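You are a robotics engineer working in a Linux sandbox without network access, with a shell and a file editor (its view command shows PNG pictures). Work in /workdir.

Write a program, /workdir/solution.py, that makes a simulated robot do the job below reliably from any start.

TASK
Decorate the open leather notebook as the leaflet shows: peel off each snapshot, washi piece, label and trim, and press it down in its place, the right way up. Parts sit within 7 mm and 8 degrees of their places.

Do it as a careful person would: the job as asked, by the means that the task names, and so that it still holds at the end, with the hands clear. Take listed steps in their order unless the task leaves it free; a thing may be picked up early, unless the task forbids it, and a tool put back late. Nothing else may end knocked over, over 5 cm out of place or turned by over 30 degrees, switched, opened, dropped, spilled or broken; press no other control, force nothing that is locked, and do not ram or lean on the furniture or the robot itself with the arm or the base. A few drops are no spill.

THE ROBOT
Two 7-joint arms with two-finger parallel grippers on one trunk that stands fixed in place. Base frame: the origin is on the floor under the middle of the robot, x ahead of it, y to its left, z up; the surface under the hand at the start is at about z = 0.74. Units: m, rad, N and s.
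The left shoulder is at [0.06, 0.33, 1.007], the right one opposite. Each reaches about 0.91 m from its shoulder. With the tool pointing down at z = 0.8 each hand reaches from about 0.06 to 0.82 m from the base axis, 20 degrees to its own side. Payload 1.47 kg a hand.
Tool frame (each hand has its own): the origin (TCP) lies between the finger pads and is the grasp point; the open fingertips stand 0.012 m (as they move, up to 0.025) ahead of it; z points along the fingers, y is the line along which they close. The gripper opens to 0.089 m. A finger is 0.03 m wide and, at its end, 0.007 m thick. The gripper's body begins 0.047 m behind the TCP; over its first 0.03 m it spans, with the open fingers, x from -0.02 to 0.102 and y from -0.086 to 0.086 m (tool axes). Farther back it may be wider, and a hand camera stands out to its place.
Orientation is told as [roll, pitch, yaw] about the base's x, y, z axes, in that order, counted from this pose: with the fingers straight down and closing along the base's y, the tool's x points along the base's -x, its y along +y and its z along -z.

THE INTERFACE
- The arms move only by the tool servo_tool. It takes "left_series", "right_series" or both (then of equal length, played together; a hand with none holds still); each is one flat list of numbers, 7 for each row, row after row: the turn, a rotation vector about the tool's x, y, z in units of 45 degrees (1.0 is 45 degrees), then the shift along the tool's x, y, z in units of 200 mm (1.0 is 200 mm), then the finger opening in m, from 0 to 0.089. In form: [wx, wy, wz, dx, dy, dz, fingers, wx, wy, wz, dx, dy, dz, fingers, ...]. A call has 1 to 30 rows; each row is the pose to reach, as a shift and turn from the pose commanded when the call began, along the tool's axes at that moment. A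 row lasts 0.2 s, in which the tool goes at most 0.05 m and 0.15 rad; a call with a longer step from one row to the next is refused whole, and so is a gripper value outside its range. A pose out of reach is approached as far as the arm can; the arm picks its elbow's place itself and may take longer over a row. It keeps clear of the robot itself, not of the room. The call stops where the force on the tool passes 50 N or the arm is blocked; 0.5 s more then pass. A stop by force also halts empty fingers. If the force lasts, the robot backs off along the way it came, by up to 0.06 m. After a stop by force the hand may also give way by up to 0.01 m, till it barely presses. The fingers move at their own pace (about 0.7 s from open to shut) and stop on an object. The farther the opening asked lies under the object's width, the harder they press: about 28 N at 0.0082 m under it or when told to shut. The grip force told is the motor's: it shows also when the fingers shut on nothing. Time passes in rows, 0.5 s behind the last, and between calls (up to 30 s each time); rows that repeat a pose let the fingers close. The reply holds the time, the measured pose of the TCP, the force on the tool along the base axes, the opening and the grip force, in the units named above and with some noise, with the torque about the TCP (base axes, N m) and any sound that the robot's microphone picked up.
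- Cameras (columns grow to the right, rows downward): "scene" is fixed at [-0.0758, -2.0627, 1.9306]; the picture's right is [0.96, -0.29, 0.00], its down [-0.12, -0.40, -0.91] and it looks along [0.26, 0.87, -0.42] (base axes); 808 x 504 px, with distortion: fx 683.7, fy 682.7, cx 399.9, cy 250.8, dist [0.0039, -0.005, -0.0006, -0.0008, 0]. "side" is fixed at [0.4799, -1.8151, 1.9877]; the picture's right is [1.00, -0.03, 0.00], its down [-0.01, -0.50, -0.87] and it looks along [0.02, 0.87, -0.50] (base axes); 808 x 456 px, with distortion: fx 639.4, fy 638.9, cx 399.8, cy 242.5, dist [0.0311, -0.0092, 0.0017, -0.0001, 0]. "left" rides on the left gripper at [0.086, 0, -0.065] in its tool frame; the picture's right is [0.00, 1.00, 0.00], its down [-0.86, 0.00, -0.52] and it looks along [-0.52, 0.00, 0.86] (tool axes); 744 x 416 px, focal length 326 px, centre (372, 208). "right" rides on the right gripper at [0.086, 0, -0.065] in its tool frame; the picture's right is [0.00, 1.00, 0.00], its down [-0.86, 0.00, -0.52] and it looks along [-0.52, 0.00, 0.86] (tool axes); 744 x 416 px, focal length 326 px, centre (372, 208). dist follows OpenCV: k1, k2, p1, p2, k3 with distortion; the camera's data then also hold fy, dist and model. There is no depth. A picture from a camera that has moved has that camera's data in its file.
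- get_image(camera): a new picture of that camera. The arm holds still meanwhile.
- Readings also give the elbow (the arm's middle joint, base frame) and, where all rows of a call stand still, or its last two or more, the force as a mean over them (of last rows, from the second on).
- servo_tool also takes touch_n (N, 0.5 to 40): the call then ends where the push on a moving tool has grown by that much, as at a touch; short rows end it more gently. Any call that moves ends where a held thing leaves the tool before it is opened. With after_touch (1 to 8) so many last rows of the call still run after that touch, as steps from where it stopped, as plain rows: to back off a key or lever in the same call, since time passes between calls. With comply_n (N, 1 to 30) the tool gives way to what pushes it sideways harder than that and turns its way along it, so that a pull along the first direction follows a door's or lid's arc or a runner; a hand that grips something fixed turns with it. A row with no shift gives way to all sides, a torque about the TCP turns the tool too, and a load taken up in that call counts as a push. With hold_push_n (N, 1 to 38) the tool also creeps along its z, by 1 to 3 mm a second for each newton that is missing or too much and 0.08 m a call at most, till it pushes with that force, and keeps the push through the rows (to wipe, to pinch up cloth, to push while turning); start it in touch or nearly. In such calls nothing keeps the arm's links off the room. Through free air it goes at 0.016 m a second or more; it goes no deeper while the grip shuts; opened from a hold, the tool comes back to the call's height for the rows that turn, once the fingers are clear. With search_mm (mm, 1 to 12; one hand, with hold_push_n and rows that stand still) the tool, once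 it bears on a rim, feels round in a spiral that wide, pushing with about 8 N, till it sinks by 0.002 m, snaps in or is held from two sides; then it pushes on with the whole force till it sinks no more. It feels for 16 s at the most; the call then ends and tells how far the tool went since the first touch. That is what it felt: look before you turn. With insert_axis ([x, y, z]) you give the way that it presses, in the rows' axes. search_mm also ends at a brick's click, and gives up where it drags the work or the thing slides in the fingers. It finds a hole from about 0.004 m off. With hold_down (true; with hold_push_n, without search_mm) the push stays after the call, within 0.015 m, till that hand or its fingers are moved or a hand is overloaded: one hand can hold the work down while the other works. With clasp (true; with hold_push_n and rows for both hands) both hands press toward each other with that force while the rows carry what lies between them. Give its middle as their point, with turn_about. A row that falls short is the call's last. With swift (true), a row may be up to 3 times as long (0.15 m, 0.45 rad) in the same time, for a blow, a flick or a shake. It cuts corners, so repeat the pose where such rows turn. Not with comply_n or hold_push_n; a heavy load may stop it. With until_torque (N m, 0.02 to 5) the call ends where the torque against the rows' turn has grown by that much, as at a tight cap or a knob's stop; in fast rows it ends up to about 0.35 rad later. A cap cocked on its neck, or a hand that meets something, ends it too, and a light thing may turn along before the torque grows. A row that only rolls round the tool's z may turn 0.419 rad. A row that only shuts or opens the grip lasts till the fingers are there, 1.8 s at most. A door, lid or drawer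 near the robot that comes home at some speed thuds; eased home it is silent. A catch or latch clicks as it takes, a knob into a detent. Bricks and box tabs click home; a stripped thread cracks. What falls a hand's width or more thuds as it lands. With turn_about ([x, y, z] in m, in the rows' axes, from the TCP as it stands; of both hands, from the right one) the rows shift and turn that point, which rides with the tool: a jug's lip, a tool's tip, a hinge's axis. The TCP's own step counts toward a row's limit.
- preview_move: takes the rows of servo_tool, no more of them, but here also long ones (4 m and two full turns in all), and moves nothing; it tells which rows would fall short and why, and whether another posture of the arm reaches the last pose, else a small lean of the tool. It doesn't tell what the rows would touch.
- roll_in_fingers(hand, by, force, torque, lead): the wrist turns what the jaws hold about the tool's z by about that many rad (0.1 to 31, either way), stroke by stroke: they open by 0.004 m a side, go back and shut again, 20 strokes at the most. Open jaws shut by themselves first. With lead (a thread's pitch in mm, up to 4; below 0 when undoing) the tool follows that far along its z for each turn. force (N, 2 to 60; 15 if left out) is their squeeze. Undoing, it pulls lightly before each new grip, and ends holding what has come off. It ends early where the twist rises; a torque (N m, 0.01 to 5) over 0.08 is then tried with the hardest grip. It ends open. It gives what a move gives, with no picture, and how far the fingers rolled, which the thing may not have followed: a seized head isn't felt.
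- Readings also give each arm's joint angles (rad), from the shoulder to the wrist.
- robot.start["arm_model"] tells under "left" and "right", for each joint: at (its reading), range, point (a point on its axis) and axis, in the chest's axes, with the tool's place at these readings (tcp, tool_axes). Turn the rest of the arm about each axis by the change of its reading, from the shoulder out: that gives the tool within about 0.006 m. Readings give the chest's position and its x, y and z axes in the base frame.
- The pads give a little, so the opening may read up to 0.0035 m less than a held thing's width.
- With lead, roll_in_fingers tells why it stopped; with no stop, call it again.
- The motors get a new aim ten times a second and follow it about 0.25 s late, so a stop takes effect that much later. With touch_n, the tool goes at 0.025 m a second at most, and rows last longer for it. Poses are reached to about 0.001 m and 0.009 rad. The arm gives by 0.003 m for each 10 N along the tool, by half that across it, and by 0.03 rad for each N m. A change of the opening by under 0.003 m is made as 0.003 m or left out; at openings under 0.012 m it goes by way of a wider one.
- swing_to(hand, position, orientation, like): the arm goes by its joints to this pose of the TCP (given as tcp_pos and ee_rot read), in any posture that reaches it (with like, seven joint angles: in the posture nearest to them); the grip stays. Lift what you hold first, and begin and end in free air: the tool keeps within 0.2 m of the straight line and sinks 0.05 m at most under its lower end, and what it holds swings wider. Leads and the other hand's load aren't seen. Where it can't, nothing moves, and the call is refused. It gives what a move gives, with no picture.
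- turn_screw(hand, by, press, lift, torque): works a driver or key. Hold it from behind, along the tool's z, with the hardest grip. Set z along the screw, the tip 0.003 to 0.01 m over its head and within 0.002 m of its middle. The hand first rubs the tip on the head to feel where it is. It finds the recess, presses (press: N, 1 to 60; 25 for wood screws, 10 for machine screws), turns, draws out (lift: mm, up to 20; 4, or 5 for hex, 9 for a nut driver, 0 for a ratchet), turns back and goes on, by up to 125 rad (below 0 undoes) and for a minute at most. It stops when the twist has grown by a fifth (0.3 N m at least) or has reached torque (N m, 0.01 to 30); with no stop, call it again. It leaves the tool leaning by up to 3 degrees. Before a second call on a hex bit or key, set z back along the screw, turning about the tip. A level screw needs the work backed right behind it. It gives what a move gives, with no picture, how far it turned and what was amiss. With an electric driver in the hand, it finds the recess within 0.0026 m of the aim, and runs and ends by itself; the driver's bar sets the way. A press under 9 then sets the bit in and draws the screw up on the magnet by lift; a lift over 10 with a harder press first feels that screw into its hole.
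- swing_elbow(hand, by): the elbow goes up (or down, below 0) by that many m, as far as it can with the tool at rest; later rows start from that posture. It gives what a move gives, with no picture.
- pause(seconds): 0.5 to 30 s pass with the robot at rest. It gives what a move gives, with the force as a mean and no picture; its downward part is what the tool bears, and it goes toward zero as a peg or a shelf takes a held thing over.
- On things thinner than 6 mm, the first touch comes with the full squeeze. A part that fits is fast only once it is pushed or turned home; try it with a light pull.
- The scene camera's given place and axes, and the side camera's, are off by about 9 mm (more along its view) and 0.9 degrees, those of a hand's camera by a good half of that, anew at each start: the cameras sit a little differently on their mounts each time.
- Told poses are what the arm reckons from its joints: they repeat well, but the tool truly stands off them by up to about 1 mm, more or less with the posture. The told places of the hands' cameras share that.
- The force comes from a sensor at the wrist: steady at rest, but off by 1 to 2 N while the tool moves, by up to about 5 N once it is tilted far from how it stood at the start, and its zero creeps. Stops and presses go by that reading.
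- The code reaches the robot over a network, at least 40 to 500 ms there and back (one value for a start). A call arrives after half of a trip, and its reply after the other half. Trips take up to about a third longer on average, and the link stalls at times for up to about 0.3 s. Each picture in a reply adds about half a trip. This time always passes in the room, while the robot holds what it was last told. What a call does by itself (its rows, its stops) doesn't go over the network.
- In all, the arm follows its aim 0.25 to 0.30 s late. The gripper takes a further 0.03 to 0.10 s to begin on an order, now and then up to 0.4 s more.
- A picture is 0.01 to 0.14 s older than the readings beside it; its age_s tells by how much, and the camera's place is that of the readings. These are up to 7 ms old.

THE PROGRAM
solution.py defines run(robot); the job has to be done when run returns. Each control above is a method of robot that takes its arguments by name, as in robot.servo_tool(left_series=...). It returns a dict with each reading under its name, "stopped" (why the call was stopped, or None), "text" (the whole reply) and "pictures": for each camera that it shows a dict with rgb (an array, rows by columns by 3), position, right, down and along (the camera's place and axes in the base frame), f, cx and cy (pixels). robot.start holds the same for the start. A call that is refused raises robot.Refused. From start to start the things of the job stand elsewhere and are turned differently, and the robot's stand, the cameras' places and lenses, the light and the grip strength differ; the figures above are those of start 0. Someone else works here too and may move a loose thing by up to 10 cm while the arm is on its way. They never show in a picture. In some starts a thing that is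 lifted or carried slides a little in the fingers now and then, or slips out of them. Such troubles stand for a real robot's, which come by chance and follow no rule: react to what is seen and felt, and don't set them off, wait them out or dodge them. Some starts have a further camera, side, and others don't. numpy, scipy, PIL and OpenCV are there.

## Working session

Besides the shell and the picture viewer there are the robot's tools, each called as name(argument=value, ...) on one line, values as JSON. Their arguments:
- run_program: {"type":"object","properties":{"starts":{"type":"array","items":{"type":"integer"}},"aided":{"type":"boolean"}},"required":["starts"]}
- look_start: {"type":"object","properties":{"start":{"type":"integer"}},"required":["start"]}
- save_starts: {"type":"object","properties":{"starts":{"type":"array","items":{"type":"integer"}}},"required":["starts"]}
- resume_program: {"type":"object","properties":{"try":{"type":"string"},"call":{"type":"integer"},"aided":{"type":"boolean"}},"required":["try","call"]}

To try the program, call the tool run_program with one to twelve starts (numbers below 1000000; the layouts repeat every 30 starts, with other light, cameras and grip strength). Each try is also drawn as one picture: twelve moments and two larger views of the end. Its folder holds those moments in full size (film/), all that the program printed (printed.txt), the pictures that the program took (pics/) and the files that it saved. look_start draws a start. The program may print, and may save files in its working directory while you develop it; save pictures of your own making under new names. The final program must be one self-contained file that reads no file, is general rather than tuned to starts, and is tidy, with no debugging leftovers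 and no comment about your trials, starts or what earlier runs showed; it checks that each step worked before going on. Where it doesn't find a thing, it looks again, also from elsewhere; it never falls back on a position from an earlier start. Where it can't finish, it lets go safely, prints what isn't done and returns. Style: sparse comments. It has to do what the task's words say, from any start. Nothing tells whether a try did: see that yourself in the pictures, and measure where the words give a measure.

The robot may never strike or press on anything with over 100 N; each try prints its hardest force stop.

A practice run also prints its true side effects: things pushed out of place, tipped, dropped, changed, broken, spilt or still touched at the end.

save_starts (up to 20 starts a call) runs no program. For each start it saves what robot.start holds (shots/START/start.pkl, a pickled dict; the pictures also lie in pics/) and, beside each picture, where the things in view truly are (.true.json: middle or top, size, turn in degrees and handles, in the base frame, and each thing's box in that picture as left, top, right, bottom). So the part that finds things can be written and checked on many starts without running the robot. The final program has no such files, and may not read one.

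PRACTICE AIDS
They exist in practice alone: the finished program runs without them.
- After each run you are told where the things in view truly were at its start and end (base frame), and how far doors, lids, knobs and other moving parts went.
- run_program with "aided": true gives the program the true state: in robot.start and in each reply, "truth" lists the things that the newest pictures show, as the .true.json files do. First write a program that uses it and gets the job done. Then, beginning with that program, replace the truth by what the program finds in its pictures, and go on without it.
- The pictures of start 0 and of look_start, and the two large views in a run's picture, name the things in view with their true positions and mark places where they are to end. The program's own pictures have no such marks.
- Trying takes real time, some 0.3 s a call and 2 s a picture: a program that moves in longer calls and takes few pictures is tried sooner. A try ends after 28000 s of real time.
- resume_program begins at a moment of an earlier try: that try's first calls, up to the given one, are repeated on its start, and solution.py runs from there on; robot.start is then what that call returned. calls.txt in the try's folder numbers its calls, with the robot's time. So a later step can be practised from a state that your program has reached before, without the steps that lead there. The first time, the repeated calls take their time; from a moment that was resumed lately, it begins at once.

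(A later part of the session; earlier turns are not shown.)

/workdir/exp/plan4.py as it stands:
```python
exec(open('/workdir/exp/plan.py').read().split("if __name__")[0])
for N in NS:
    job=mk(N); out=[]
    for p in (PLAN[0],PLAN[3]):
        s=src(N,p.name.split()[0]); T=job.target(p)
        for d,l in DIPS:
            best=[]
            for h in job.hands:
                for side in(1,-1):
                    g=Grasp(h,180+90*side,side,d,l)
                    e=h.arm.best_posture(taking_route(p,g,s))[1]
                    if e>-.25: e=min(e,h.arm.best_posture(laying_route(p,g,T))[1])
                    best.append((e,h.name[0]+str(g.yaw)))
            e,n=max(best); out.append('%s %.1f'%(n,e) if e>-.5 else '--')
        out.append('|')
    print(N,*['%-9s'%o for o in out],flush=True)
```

```bash
cd /workdir && grep -l -i "wiggle\|sunset\|meadow" runs/0[2345]*/solution.py | tr '\n' ' '; echo; grep -h -A3 "sunset snapshot [lr]\|meadow snapshot [lr]" runs/05[5-9]*/printed.txt runs/06[12]*/printed.txt | grep "wiggle\|peel" | cut -c1-140 | head -30; for r in 044 045 046 047 048; do echo == $r; head -c 900 runs/${r}*/printed.txt; done
```

```text
runs/020_start8/solution.py runs/028_start4/solution.py runs/029_start4/solution.py runs/030_start4/solution.py runs/031_start4/solution.py runs/032_start4/solution.py runs/033_start4/solution.py runs/034_start4/solution.py runs/035_start4/solution.py runs/036_start4/solution.py runs/037_start4/solution.py runs/038_start4/solution.py runs/039_start4/solution.py runs/040_start4/solution.py runs/041_start4/solution.py runs/042_start4/solution.py runs/043_start4/solution.py runs/044_start4/solution.py runs/045_start4/solution.py runs/046_start4/solution.py runs/047_start4/solution.py runs/048_start4/solution.py runs/049_start4/solution.py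 runs/050_start4/solution.py runs/051_start4/solution.py runs/052_start4/solution.py runs/053_start18/solution.py runs/053_start4/solution.py runs/054_start35/solution.py runs/054_start39/solution.py runs/054_start43/solution.py runs/054_start51/solution.py runs/055_start39/solution.py runs/056_start39/solution.py runs/057_start39/solution.py runs/058_start39/solution.py runs/059_start47/solution.py 
    wiggle 3 [ 1.6 -0.2  0. ]
    [175s #102] peel w 0.5 1,-1,-7
    wiggle 3 [ 1.7 -0.2  0.6]
    [236s #130] peel w 0.5 4,1,2 2,0,-6
    wiggle 3 [0.7 0.1 0.5]
    [149s #90] peel w 0.4 q [ 1.9  1.1 -0.7  1.4] 0,1,-10
    wiggle 3 [0.8 0.1 0.5]
    [159s #94] peel w 0.4 q [ 0.1 -0.4  0.4  2.7 -1.9  0.3  0.7] 0,2,-10
    wiggle 3 [-2.2 -0.3  0.9]
    [229s #131] peel w 0.4 q [ 0.5 -0.5 -0.3  2.8 -2.2  0.3  0.6] 0,-2,-7
    wiggle 3 [ 0.7 -1.   0.3]
    [162s #96] peel w 0.3 q [ 0.5 -0.1 -0.1  2.4 -2.   0.4  0.7] 3,1,-10
    wiggle 3 [-0.6 -1.1  0.3]
    [232s #133] peel w 0.3 q [ 0.3 -0.1 -0.1  2.4 -2.4  0.2  0.9] 0,-2,-9
    wiggle 3 [-0.4 -0.5 -0.2]
    [241s #127] peel w 0.4 q [ 0.5 -0.2  0.1  2.5 -1.8  0.5  0.6] -1,0,-12
    wiggle 3 [-0.3 -0.7  0.7]
    [358s #182] peel w 0.4 q [ 0.7 -0.6 -0.7  2.8 -2.3  0.4  0.4] 0,-1,3 2,-1,-8
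    wiggle 3 [-0.6  0.8 -0.1]
    [181s #122] peel w 0.4 q [ 1.1  0.5 -0.4  1.8 -1.3  0.5  0.3] 1,-1,-6
    wiggle 3 [-0.4  0.3 -0.2]
    [247s #158] peel w 0.4 q [ 1.   0.2 -1.   2.6 -0.1 -0.6 -1.4] -1,0,-8
    wiggle 3 [-1.   0.4 -0.1]
    [337s #203] peel w 0.4 q [ 1.1  0.2 -1.   2.6 -0.1 -0.5 -1.3] -1,0,-8
    wiggle 3 [ 0.6  0.1 -0.1]
    [190s #98] peel w 0.4 q [ 0.5 -0.5 -0.3  2.8 -2.2  0.3  0.6] 3,2,-9
    wiggle 3 [ 1.1  0.5 -0.1]
    [264s #135] peel w 0.4 q [ 0.1 -0.4  0.4  2.7 -1.9  0.3  0.7] 1,-1,-8
== 044
Traceback (most recent call last):
  File "solution.py", line 172, in run
    h.move(P(0,6)); print(h.move(P(0,-3),step=0.001,touch=0.8),h.reply['stopped'],h.read('force'),(h.pose.tcp-P(0,0).tcp)*1e3)
                          ~~~~~~^^^^^^^^^^^^^^^^^^^^^^^^^^^^^^
  File "solution.py", line 122, in move
    raise Trouble(f"the {self.name} hand fell short: {stopped or 'out of reach'}")
<run_path>.Trouble: the right hand fell short: stopped in row 4 (right hand): the force on the tool changed by as much as was asked; the commanded pose now lies on the row's line, as far along as the tool got
== 045
True stopped in row 4 (right hand): the force on the tool changed by as much as was asked; the commanded pose now lies on the row's line, as far along as the tool got [-0.5  0.1 -0.1] [0.  0.  4.5]
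0.6 [ 0.2 -0.1  0. ] [0.1 0.2 0.3] [[[0.415, 0.033, 0.753]], [[0.44, 0.1, 0.75]]] drag to 5 [-0.4  0.2 -0.7] [ 4.5 -0.2  3.8] [[[0.415, 0.033, 0.753]], [[0.44, 0.1, 0.75]]]
1.2 [ 0.1  0.1 -0.7] [-0.4 -0.1 -0.2] [[[0.415, 0.033, 0.753]], [[0.44, 0.1, 0.75]]] drag to 0 [0.  0.  0.1] [-0.6  0.2  3.5] [[[0.415, 0.033, 0.753]], [[0.44, 0.1, 0.75]]]
1.8 [ 0.1  0.2 -0.2] [ 0.  -0.1  0. ] [[[0.415, 0.033, 0.753]], [[0.44, 0.1, 0.75]]] drag to 5 [0.  0.2 0. ] [ 4.6 -0.4  3.8] [[[0.415, 0.033, 0.753]], [[0.44, 0.1, 0.75]]]
2.4 [ 0.   0.1 -0.1] [-0.1  0.3 -0.3] [[[0.415, 0.033, 0.753]], [[0.44, 0.1, 0.75]]] drag to 0 [ 0.1  0.6 -0.3] [-0.5  0.1  3.2] [[[0.415, 0.033, 0.753]], [[0.44, 0.1, 0.75]]]
3.2 [0.== 046
0.7 [ 0.3 -0.1  1.3] [0.5 0.3 1.7] [[[0.415, 0.033, 0.753]], [[0.44, 0.1, 0.75]]] drag to 5 [-2.   0.1  2.5] [3.9 0.  0.4] [[[0.415, 0.033, 0.753]], [[0.44, 0.1, 0.75]]]
1.2 [-1.9  0.3  2.6] [-1.9  0.2  2.3] [[[0.415, 0.033, 0.753]], [[0.44, 0.1, 0.75]]] drag to 0 [1.6 0.  2. ] [1.  0.  0.4] [[[0.415, 0.033, 0.753]], [[0.44, 0.1, 0.75]]]
1.8 [-0.3 -0.9  2.5] [ 0.  -0.6  2.4] [[[0.415, 0.033, 0.753]], [[0.44, 0.1, 0.75]]] drag to 5 [-1.5  0.2  2.8] [4.4 0.3 0.4] [[[0.415, 0.033, 0.753]], [[0.44, 0.1, 0.75]]]
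2.4 [-1.7 -0.9  5.4] [-1.  -0.1  2.7] [[[0.416, 0.033, 0.753]], [[0.44, 0.1, 0.75]]] drag to 0 [1.4 0.1 2. ] [0.5 0.3 0.6] [[[0.415, 0.033, 0.753]], [[0.44, 0.1, 0.75]]]
3.2 [ 0.7 -1.3  6.4] [0.6 0.4 1.4] [[[0.415, 0.033, 0.753]], [[0.44, 0.1, 0.75]]] drag to 5 [-1.4  0.5  2.8] [ 4.4 -0.2  0.4] [[[0.415, 0.033, 0.753]], [[0.44, 0.1, 0.75]]]
4.2 [-3.3 -2.6  9.3] [-0.1  0.4  1. ] [[[0.4== 047
(0.44, -0.05) snow:--,--,50,50, sunset:--,--,32,32, meadow:40,32,32,32, lake:50,50,--,--, blue:68,68,76,76, red:58,58,68,68, teal:68,50,50,68, beige:68,68,50,58, yellow:32,32,--,--, pink:--,--,32,40,
(0.44, 0) snow:--,--,50,50, sunset:40,32,32,32, meadow:32,32,32,40, lake:50,50,--,--, blue:58,58,68,68, red:58,50,50,--, teal:68,68,50,58, beige:68,68,58,--, yellow:32,32,--,--, pink:--,--,32,--,
(0.44, 0.05) snow:--,--,50,50, sunset:32,32,32,40, meadow:32,32,--,--, lake:50,50,--,--, blue:58,50,50,68, red:58,50,50,--, teal:68,76,58,58, beige:76,--,68,--, yellow:32,32,--,--, pink:--,--,32,--,
(0.44, 0.1) snow:50,50,50,50, sunset:32,32,32,32, meadow:32,32,--,--, lake:50,50,--,--, blue:58,50,50,68, red:58,50,50,--, teal:76,--,68,--, beige:76,76,--,--, yellow:32,32,--,--, pink:--,--,32,--,
(0.49, -0.05) snow:--,--,50,50, sunset:--,--,32,32, meadow:32,32,32,32, lake:50,50,--,--, blue:50,50,68,68,== 048
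start [0.2 0.8 3.7] 0.0004 tipz 0.0146 [0.513, 0.117, 0.766] 0.0 4 [0.753, 0.778] [0.445, 0.101, 0.75] -90.0
upright [0.4 0.2 3.5] 0.0004 tipz 0.0161 [0.514, 0.117, 0.766] 0.0 0 [0.753, 0.78] [0.444, 0.101, 0.75] -90.0
slid [-1.   0.3  8.3] 0.0004 tipz 0.0108 [0.514, 0.117, 0.766] 0.0 0 [0.753, 0.78] [0.444, 0.101, 0.75] -90.0
slid [0.  0.1 6.8] 0.0004 tipz 0.004 [0.514, 0.117, 0.766] 0.0 0 [0.753, 0.78] [0.444, 0.101, 0.75] -90.0
press2 [-0.4  0.1  7.8] 0.0004 tipz 0.0004 [0.514, 0.117, 0.766] 0.0 0 [0.753, 0.78] [0.444, 0.101, 0.75] -90.0
  up [-0.5 -1.2  0.2] 0.0004 tipz 0.0014 [0.514, 0.119, 0.767] 0.0 2 [0.753, 0.781] [0.444, 0.102, 0.75] -90.0
press4 [-3.8  2.2 12.7] 0.0004 tipz 0.0003 [0.515, 0.118, 0.766] 0.0 0 [0.753, 0.78] [0.444, 0.102, 0.75] -90.0
  up [ 0.4  0.2 -1.1] 0.0004 tipz 0.001 [0.515, 0.119, 0.767] 0.0 1 [0.753, 0.781] [0.444, 0.102, 0.75] -90.0
press7 [-5.7  3.4 16
```

```bash
cd /workdir && sed -i 's/for p in (PLAN\[0\],PLAN\[3\])/for p in [PLAN[int(i)] for i in sys.argv[1:]]/' exp/plan4.py && python3 exp/plan4.py 1 2; sed -n 47,57p runs/069_start34/calls.txt | tr '\n' ';'; sed -n 83,92p runs/069_start31/calls.txt | tr '\n' ';'
```

```text
(0.44, -0.05) l90 0.6   l90 0.6   l90 0.6   l90 0.6   |         r90 1.0   r90 1.0   r90 1.0   r90 1.0   |        
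(0.44, 0) l90 1.0   l90 1.0   l90 1.0   l90 1.0   |         r90 1.0   r270 1.0  r90 1.0   r90 1.0   |        
(0.44, 0.05) l90 1.0   l90 1.0   l90 1.0   l90 1.0   |         r270 0.6  r270 0.6  r270 0.6  r270 0.6  |        
(0.44, 0.1) l270 1.0  l270 1.0  l90 1.0   l90 1.0   |         l270 -0.1 l270 0.2  l90 0.2   l90 0.3   |        
(0.49, -0.05) r90 0.2   r270 -0.0 r270 0.4  r270 0.6  |         r90 1.0   r90 1.0   r90 1.0   l90 1.0   |        
(0.49, 0) l90 0.8   l90 0.7   l90 0.8   l90 0.8   |         r270 0.8  r270 0.7  r270 0.8  r270 0.8  |        
(0.49, 0.05) l90 1.0   l270 1.0  l90 1.0   l90 1.0   |         l90 0.2   l90 -0.0  l90 0.4   l270 0.6  |        
(0.49, 0.1) l90 1.0   l270 1.0  l90 1.0   l90 1.0   |         l90 -0.1  --        l90 0.2   l90 0.5   |        
(0.49, 0.15) l270 1.0  l270 1.0  l90 1.0   r90 1.0   |         l90 0.1   l90 0.1   l270 0.1  l90 0.4   |        
(0.54, -0.05) --        --        r270 0.5  r270 0.8  |         l270 0.9  l270 1.0  l270 1.0  l90 1.0   |        
(0.54, 0.05) l90 0.8   l90 0.7   l90 0.8   r270 1.0  |         --        --        l90 0.5   l90 0.8   |        
(0.54, 0.1) l90 1.0   l90 0.9   l90 1.0   l90 1.0   |         --        --        l270 0.4  l90 0.7   |        
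(0.59, 0) r90 0.7   r90 0.6   r90 0.8   r270 0.8  |         l270 0.7  l90 0.6   l270 0.9  l90 1.0   |        
(0.59, 0.05) r90 0.7   r90 0.6   r270 0.6  r270 0.6  |         l270 0.4  l270 0.5  l90 0.7   l90 1.0   |        
(0.59, 0.1) l90 0.7   l90 0.5   l90 0.8   l270 0.8  |         l90 0.3   l270 0.3  l270 0.6  l270 1.0  |        
(0.59, 0.15) l90 0.9   l90 0.8   l90 0.9   l90 0.9   |         l90 0.2   l90 0.3   l90 0.6   l270 0.8  |        
47 100.1 s servo_tool;48 100.4 s preview_move;49 100.8 s get_image;50 102.7 s servo_tool;51 104.1 s servo_tool;52 108.6 s servo_tool;53 113.4 s servo_tool;54 114.7 s servo_tool;55 117.8 s servo_tool;56 119.3 s servo_tool;57 120.7 s servo_tool;83 166.6 s servo_tool;84 166.8 s preview_move;85 167.1 s get_image;86 169.2 s servo_tool;87 170.4 s servo_tool;88 173.9 s servo_tool;89 177.8 s servo_tool;90 178.9 s servo_tool;91 181.1 s servo_tool;92 183.3 s servo_tool;
```

```bash
cd /workdir && cat src/a_head.py src/b_hand.py
```

```text
"""Decorates the open notebook as the leaflet shows, with the hand cameras as eyes."""
from collections import namedtuple

import cv2
import numpy as np
from scipy.ndimage import gaussian_filter1d, label, median_filter
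from scipy.optimize import least_squares, linear_sum_assignment
from scipy.spatial.transform import Rotation

UP = np.array([0.0, 0.0, 1.0])
MM = 0.001


class Trouble(Exception):
    pass


class Slipped(Trouble):
    pass


def turn(axis, degrees):
    return Rotation.from_euler(axis, degrees, degrees=True).as_matrix()


class Frame(namedtuple("Frame", "origin yaw")):
    """A level frame: its origin in the base frame, and its turn in degrees."""

    def at(self, x=0.0, y=0.0, z=0.0):
        return self.origin + turn("z", self.yaw) @ np.array([x, y, z])

    def moved(self, x=0.0, y=0.0, z=0.0, yaw=0.0):
        return Frame(self.at(x, y, z), self.yaw + yaw)

    def local(self, point):
        return (point - self.origin) @ turn("z", self.yaw)


# ---------------------------------------------------------------- hands

DOWN = np.diag([-1.0, 1.0, -1.0])
CAMERA_PLACE = np.array([0.086, 0.0, -0.065])
CAMERA_AXES = np.array([[0, 1, 0], [-0.857, 0, -0.515], [-0.515, 0, 0.857]]).T
# Hulls round a finger and its links, from the middle of the fingertip's inner edge.
FINGER = [[(x * MM, y * MM, z * MM) for x, z, out in sections for x in (x, -x) for y in (-2.5, out)]
          for sections in ([(17, 3, 10), (17, -50, 18)], [(20, -35, 22), (24, -70, 48)])]
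READY = [0.37, -0.39, 0.0, 2.27, 0.0, 1.26, 0.37]
PARKED = [0.0, -0.24, 0.0, 1.27, 0.0, 2.11, 0.0]
CLEAR = 0.93           # a height at which the hand passes over all of the kit


def tip_ahead(width):
    """How far the fingertips stand ahead of the TCP; the fingers swing on links."""
    return np.sqrt(0.055 ** 2 - (width / 2 - 0.009) ** 2) - 0.030


class Pose(namedtuple("Pose", "tcp yaw lean pitch width")):
    """Tool pose: lean tilts the fingers in their closing plane."""

    @property
    def axes(self):
        return turn("xyz", [self.lean, self.pitch, self.yaw]) @ DOWN

    def shifted(self, by):
        return self._replace(tcp=self.tcp + by)


def tips_at(point, yaw, lean=0.0, width=0.0, side=0):
    """The pose with the point between the fingertips or, with side, at the edge of one of them."""
    pose = Pose(point, yaw, lean, 0.0, width)
    return pose.shifted(pose.axes @ (0, side * width / 2, -tip_ahead(width)))


def pave(last, poses, step, turn_step):
    """The way through the poses, in small steps."""
    rows = []
    for pose in poses:
        pose = pose._replace(yaw=last.yaw + (pose.yaw - last.yaw + 180) % 360 - 180)
        swing = np.linalg.norm(np.subtract(pose[1:4], last[1:4]))
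        count = int(max(1, np.ceil(np.linalg.norm(pose.tcp - last.tcp) / step), np.ceil(swing / turn_step)))
        for k in range(1, count + 1):
            rows.append(Pose(*(a + (b - a) * k / count for a, b in zip(last[:4], pose[:4])), pose.width))
        last = pose
    return rows


class Arm:
    """Kinematics for many postures at once. An arm's ease is 1 with room all round, and below 0 when cramped."""

    def __init__(self, start, name):
        model, chest = start["arm_model"][name], np.array(start["chest axes"])
        self.at, self.limits = np.array(model["at"]), np.array(model["range"]).T
        self.points = start["chest position"] + np.array([*model["point"], model["tcp"]]) @ chest
        self.axes, self.tool = np.array(model["axis"]) @ chest, (np.array(model["tool_axes"]) @ chest).T
        self.shoulders = self.points[0] * [[1, 1, 1], [1, -1, 1]]
        self.elbow_room = self.shoulders[:, 1].max() + 0.015

    def chain(self, joints):
        tool, points, axes = np.eye(3)[None], [np.tile(self.points[0], (len(joints), 1))], []
        for k, axis in enumerate(self.axes):
            tool = tool @ Rotation.from_rotvec(np.outer(joints[:, k] - self.at[k], axis)).as_matrix()
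            axes.append(tool @ axis)
            points.append(points[-1] + tool @ (self.points[k + 1] - self.points[k]))
        return np.stack(points, 1), np.stack(axes, 1), tool @ self.tool

    def approach(self, joints, pose, steps):
        """Moves the joints as little as it can, as the robot does. Returns them with their ease."""
        aim = pose.axes
        for _ in range(steps):
            points, axes, tool = self.chain(joints)
            miss = np.c_[pose.tcp - points[:, 7], 0.3 * Rotation.from_matrix(aim @ tool.transpose(0, 2, 1)).as_rotvec()]
            rates = np.concatenate([np.cross(axes, points[:, 7:] - points[:, :7]), 0.3 * axes], 2)
            gram = rates.transpose(0, 2, 1) @ rates
            change = (rates @ np.linalg.solve(gram + 1e-4 * np.eye(6), miss[..., None]))[..., 0]
            joints = np.clip(joints + change / np.abs(2 * change).max(1, initial=1)[:, None], *self.limits)
        heel, elbow = points[:, 7] - 0.27 * tool[:, :, 2], points[:, 2:4]
        return joints, np.min([
            np.minimum(1, 2 - np.linalg.norm(miss, axis=1) / (2 * MM)),
            (np.minimum(joints - self.limits[0], self.limits[1] - joints).min(1) - 0.17) / 0.4,
            np.sqrt(np.abs(np.linalg.eigvalsh(gram)[:, 0])) / 0.07,
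            (np.linalg.norm(heel[:, None] - self.shoulders, axis=2).min(1) - 0.11) / 0.04,
            (self.elbow_room - elbow[..., 1].max(1)) / 0.03,
            (elbow[..., 2].min(1) - CLEAR - 0.03) / 0.08], 0)

    def ease(self, joints, poses):
        least = np.ones(len(joints))
        for pose in pave(poses[0], poses, 0.04, 12):
            before, (joints, ease) = joints, self.approach(joints, pose, 3)
            least = np.min([least, ease, 2 - np.abs(joints - before).max(1) / 0.3], 0)
        return least

    def best_posture(self, route):
        """The joint angles at the first pose from which the route is easiest, and that ease."""
        seeds = READY + np.random.default_rng(0).uniform(-1, 1, (120, 7)) * [1.3, 0.8, 1.2, 0.7, 1.5, 0.7, 3.0]
        joints, ease = self.approach(seeds, route[0], 20)
        strain = 0.03 * np.linalg.norm((joints - READY) * [1, 1, 3, 1, 3, 1, 1], axis=1)
        few = np.argsort(strain - ease)[:50]
        ease = self.ease(joints[few], route)
        best = np.argmax(ease - strain[few])
        return joints[few[best]], ease[best]


class Hand:
    def __init__(self, robot, name):
        self.robot, self.name, self.arm = robot, name, Arm(robot.start, name)
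        self.sign = 1 if name == "left" else -1
        self.mount = np.zeros(6)
        self.reply = robot.start
        self.pose = Pose(None, 0.0, 0.0, 0.0, min(self.read("grip_width"), 0.089))
        self.resync()

    def read(self, what):
        return np.array(self.reply[f"{self.name}_{what}"], float)

    def resync(self):
        lean, pitch, yaw = np.degrees(self.read("ee_rot"))
        self.pose = Pose(self.read("tcp_pos"), yaw, lean, pitch, self.pose.width)

    def tip_height(self):
        return self.read("tcp_pos")[2] + tip_ahead(self.read("grip_width")) * self.pose.axes[2, 2]

    def holds(self):
        return self.read("grip_width") > self.pose.width + 0.15 * MM and self.read("gripper_force") > 5

    def check_hold(self):
        if not self.holds():
            raise Slipped("it is not between the fingers")

    def series(self, rows):
        numbers, axes = [], self.pose.axes
        for row in rows:
            numbers += [*Rotation.from_matrix(axes.T @ row.axes).as_rotvec() / (np.pi / 4),
                        *(row.tcp - self.pose.tcp) @ axes / 0.2, row.width]
        return {f"{self.name}_series": [float(x) for x in numbers]}

    def reaches(self, poses):
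        try:
            return "fall short" not in self.robot.preview_move(**self.series(pave(self.pose, poses, 1.0, 80.0)))["text"]
        except self.robot.Refused:
            return False

    def play(self, *poses, step=5 * MM):
        """Goes through the poses; the tool may be held back by what it presses on."""
        rows = pave(self.pose, poses, step, 6.5)
        while rows:
            batch, rows = rows[:30], rows[30:]
            self.servo(**self.series(batch))
            self.pose = batch[-1]

    def move(self, *poses, step=0.035, within=0.015):
        """Goes through free air, and makes up for what the arm missed of the last pose."""
        for _ in range(3):
            self.play(*poses, step=step)
            self.resync()
            poses, step = poses[-1:], min(step, 0.01)
            twist = np.degrees(Rotation.from_matrix(poses[0].axes @ self.pose.axes.T).magnitude())
            if np.linalg.norm(poses[0].tcp - self.pose.tcp) < within and twist < 1.5 + within / 0.01:
                return
        raise Trouble(f"the {self.name} hand does not reach its aim")

    def servo(self, **order):
        self.reply = self.robot.servo_tool(**order)
        if self.reply["stopped"]:
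            self.resync()
            kind = Slipped if "left the tool" in self.reply["stopped"] else Trouble
            raise kind(f"the {self.name} hand was stopped: {self.reply['stopped']}")

    def let_slip(self, *poses):
        """Plays on if the part leaves the fingers early."""
        try:
            self.play(*poses)
        except Slipped:
            self.play(*poses[-2:])

    def feel(self, depth, force, step=1.5 * MM):
        """Goes straight down by at most depth. Returns whether it touched something."""
        start, rows = self.pose, pave(self.pose, [self.pose.shifted(-depth * UP)], max(step, depth / 29), 6.5)
        self.reply = self.robot.servo_tool(**self.series(rows), touch_n=force)
        stopped = self.reply["stopped"]
        if stopped and "as was asked" not in stopped:
            self.resync()
            raise Trouble(f"the {self.name} hand fell short: {stopped}")
        self.pose = start.shifted((self.read("tcp_pos")[2] - start.tcp[2]) * UP) if stopped else rows[-1]
        return bool(stopped)

    def settle(self, force):
        """Sinks in tiny steps till it bears that much."""
        unloaded = self.read("force")[2]
        for _ in range(15):
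            self.play(self.pose.shifted(-0.4 * MM * UP))
            if self.read("force")[2] - unloaded > force:
                return
        raise Trouble(f"the {self.name} hand feels nothing there")

    def wiggle(self, degrees):
        rolls = [degrees, degrees, 0, -degrees, -degrees, 0, 0]
        series = [x for roll in rolls for x in (0, 0, roll / 45, 0, 0, 0, self.pose.width)]
        self.servo(**{f"{self.name}_series": series})

    def rise(self, height):
        if self.pose.tcp[2] < height:
            self.play(self.pose.shifted((height - self.pose.tcp[2]) * UP), step=0.035)
            self.resync()

    def swing(self, joints):
        """Goes into a posture by the joints or, where the robot finds no such way, straight to its pose."""
        points, _, tool = self.arm.chain(np.array([joints]))
        angles = Rotation.from_matrix(tool[0] @ DOWN).as_euler("xyz")
        try:
            self.reply = self.robot.swing_to(hand=self.name, position=points[0, 7].tolist(), orientation=angles.tolist(),
                                             like=[float(angle) for angle in joints])
        except self.robot.Refused:
            self.move(Pose(points[0, 7], *np.degrees(angles[[2, 0, 1]]), self.pose.width))
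        self.resync()

    def begin(self, route, within=0.015):
        """Goes to the first pose of a route, in a posture that lasts for all of it."""
        if np.linalg.norm(route[0].tcp - self.pose.tcp) > 0.15:
            self.rise(CLEAR)
        ease = self.arm.ease(self.read("joint angles")[None], [self.pose, *route])[0]
        if ease < 0.6:
            joints, better = self.arm.best_posture(route)
            if better > ease + 0.15:
                self.rise(CLEAR)
                self.swing(READY)
                self.swing(joints)
        self.move(route[0], within=within)

    def park(self):
        if np.abs(self.read("joint angles") - PARKED).max() > 0.3:
            self.rise(CLEAR)
            self.swing(PARKED)
```

```bash
cd /workdir && cat src/c_parts.py src/e_sheet.py
```

```text
# ---------------------------------------------------------------- the kit and the leaflet's plan

TRIM = 5 * MM          # thickness of the trims
BOOK = 13 * MM         # height of the pages over the board
PAGES_HALF = (105 * MM, 110 * MM)
SHELF_HALF = (32.5 * MM, 135 * MM)
SHELVES = [(x * MM, y * MM, z * MM) for x, z in [(-78.5, 34), (72.5, 66)] for y in (280, -280)]

Part = namedtuple("Part", "name shape colour length width x y turn")
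PLAN = [Part(name, shape, colour, *(v * MM for v in figures), turned) for name, shape, colour, *figures, turned in [
    ("snow snapshot", "paper", (160, 168, 175), 76, 58, -23.7, -67.8, 0),
    ("sunset snapshot", "paper", (135, 88, 82), 56, 78, 67.1, -55.0, 0),
    ("meadow snapshot", "paper", (135, 160, 130), 56, 78, -41.3, 55.4, 0),
    ("lake snapshot", "paper", (65, 72, 92), 80, 60, 57.4, 62.4, 0),
    ("teal washi", "paper", (183, 188, 184), 80, 16, 26.8, -54.7, -90),
    ("beige washi", "paper", (196, 175, 125), 80, 16, 2.4, 58.3, -90),
    ("blue washi", "paper", (70, 78, 125), 80, 16, 58.1, 16.9, 0),
    ("red washi", "paper", (210, 125, 115), 80, 16, -71.5, -59.8, -90),
    ("pink label", "paper", (215, 145, 168), 50, 18, -93.2, -72.8, -90),
    ("yellow label", "paper", (215, 165, 50), 50, 18, -86.1, 73.2, -90),
    ("wax seal", "disc", (160, 60, 62), 25, 25, -86.4, 25.7, 0),
    ("gold star", "star", (205, 165, 65), 26, 27, -43.4, -19.6, 0),
    ("purple heart", "heart", (155, 110, 178), 23, 26, -4.4, -19.5, 0),
    ("mint button", "disc", (115, 185, 168), 22, 22, -91.6, -24.3, 0),
]]


def overhang(part):
    """How far a part stands out over the front of its shelf."""
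    return 22 * MM if part.shape == "paper" else 4 * MM


# ---------------------------------------------------------------- handling paper

BITE = 9 * MM          # how far the lower finger goes under a tab
AHEAD = 1.5 * MM
GRIP = 9.5 * MM        # how much of the tab then lies between the shut fingers
SLOT = 4 * MM          # an opening that holds a flap so lightly that it can slide
DIPS = [(50, 68), (56, 68), (62, 74), (68, 74)]
UPRIGHT = 97

# yaw: of the tool, from the part; side: which finger is the lower one; pick, lay: the fingers' dip in degrees
Grasp = namedtuple("Grasp", "hand yaw side pick lay")


def lagging(poses):
    """The arm follows a row later than the fingers do, so it is sent a row ahead."""
    return [pose._replace(width=before.width) for before, pose in zip(poses, [*poses[1:], poses[-1]])]


class Sheet:
    """Tool poses for a paper part at a frame. The third with the tab is a flap that folds up at a hinge."""

    def __init__(self, part, frame, grasp):
        self.flap = part.length / 3
        self.hinge = frame.moved(self.flap - part.length / 2)
        self.yaw, self.side = frame.yaw + grasp.yaw, grasp.side

    def pose(self, x, z, dip, width=0.0):
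        return tips_at(self.hinge.at(x, 0, z), self.yaw, (90 - dip) * self.side, width, self.side)

    def under(self, raised, dip, width, bite=BITE, ahead=0.0):
        """The lower finger under the end of the flap, which is raised by so many degrees."""
        t, d = np.radians([raised, dip])
        return self.pose(ahead - self.flap * np.cos(t) + bite * np.cos(d), self.flap * np.sin(t) - bite * np.sin(d), dip, width)

    def scoop(self, dip):
        """Raises the flap on one finger. The tab would jam if it had to slide up the pad,
        so the finger comes from deep below, and moves as for a part that lies a little farther off."""
        behind, d = 3 * MM, np.radians(dip)
        deep = BITE + (behind + AHEAD) / np.cos(d)
        gap = 3 * MM + (deep * np.sin(d) + 1.5 * MM) / np.cos(d)
        way = [self.under(0, dip, gap, bite, -2 * behind) for bite in (-8 * MM, 4 * MM)]
        way += [self.under(0, dip, gap, deep, -behind)] * 2
        return way + [self.under(raised, dip, gap, ahead=AHEAD) for raised in np.linspace(0, dip - 30, 5)]

    def pinch(self, dip, gap):
        """Catches the flap between the fingers before its spring can tear the part loose, then shuts on it."""
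        widths = [*np.arange(gap, 0.013, -0.004), 0.008]
        way = lagging([self.under(dip - 28, dip, width, ahead=AHEAD) for width in widths])
        way += [self.under(dip - less, dip, width) for less, width in [(16, 0.008), (8, 0.008)]]
        return way + [self.under(dip, dip, 0.0)] * 3

    def unroll(self, dip):
        """From hanging with its far end on the surface to lying flat but for the flap."""
        d, rest, free = np.radians(dip), 2 * self.flap, self.flap - GRIP
        x0, z0, bow = rest * (1 - np.cos(d)), rest * np.sin(d), rest * d / 3
        return [self.pose(x - free * np.cos(d), z + free * np.sin(d), dip)
                for x, z in [(x0, z0), (0.55 * x0, 0.85 * z0), (0.3 * bow * d, bow), (0, 0)]]

    def stand_up(self, dip):
        """Folds the flap upright, then eases the grip."""
        free = self.flap - GRIP
        way = [self.pose(-free * np.cos(d), free * np.sin(d), np.degrees(d)) for d in np.radians(np.linspace(dip, UPRIGHT, 4)[1:])]
        return way + [way[-1]._replace(width=SLOT)]

    def astride(self, z, width):
        """The fingers on both sides of the upright flap, the front one over the hinge."""
        return tips_at(self.hinge.at(z=z), self.yaw, (90 - UPRIGHT) * self.side, width, -self.side)

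    def pin(self, depth):
        """The fingers slide down the flap and press on the part."""
        return [self.astride(-depth, 0.0)._replace(width=SLOT)] * 3

    def spread(self, depth):
        """The front finger stays while the other lets the flap down."""
        return lagging([self.astride(-depth, width) for width in np.linspace(SLOT, self.flap + 6 * MM, 5)])
```

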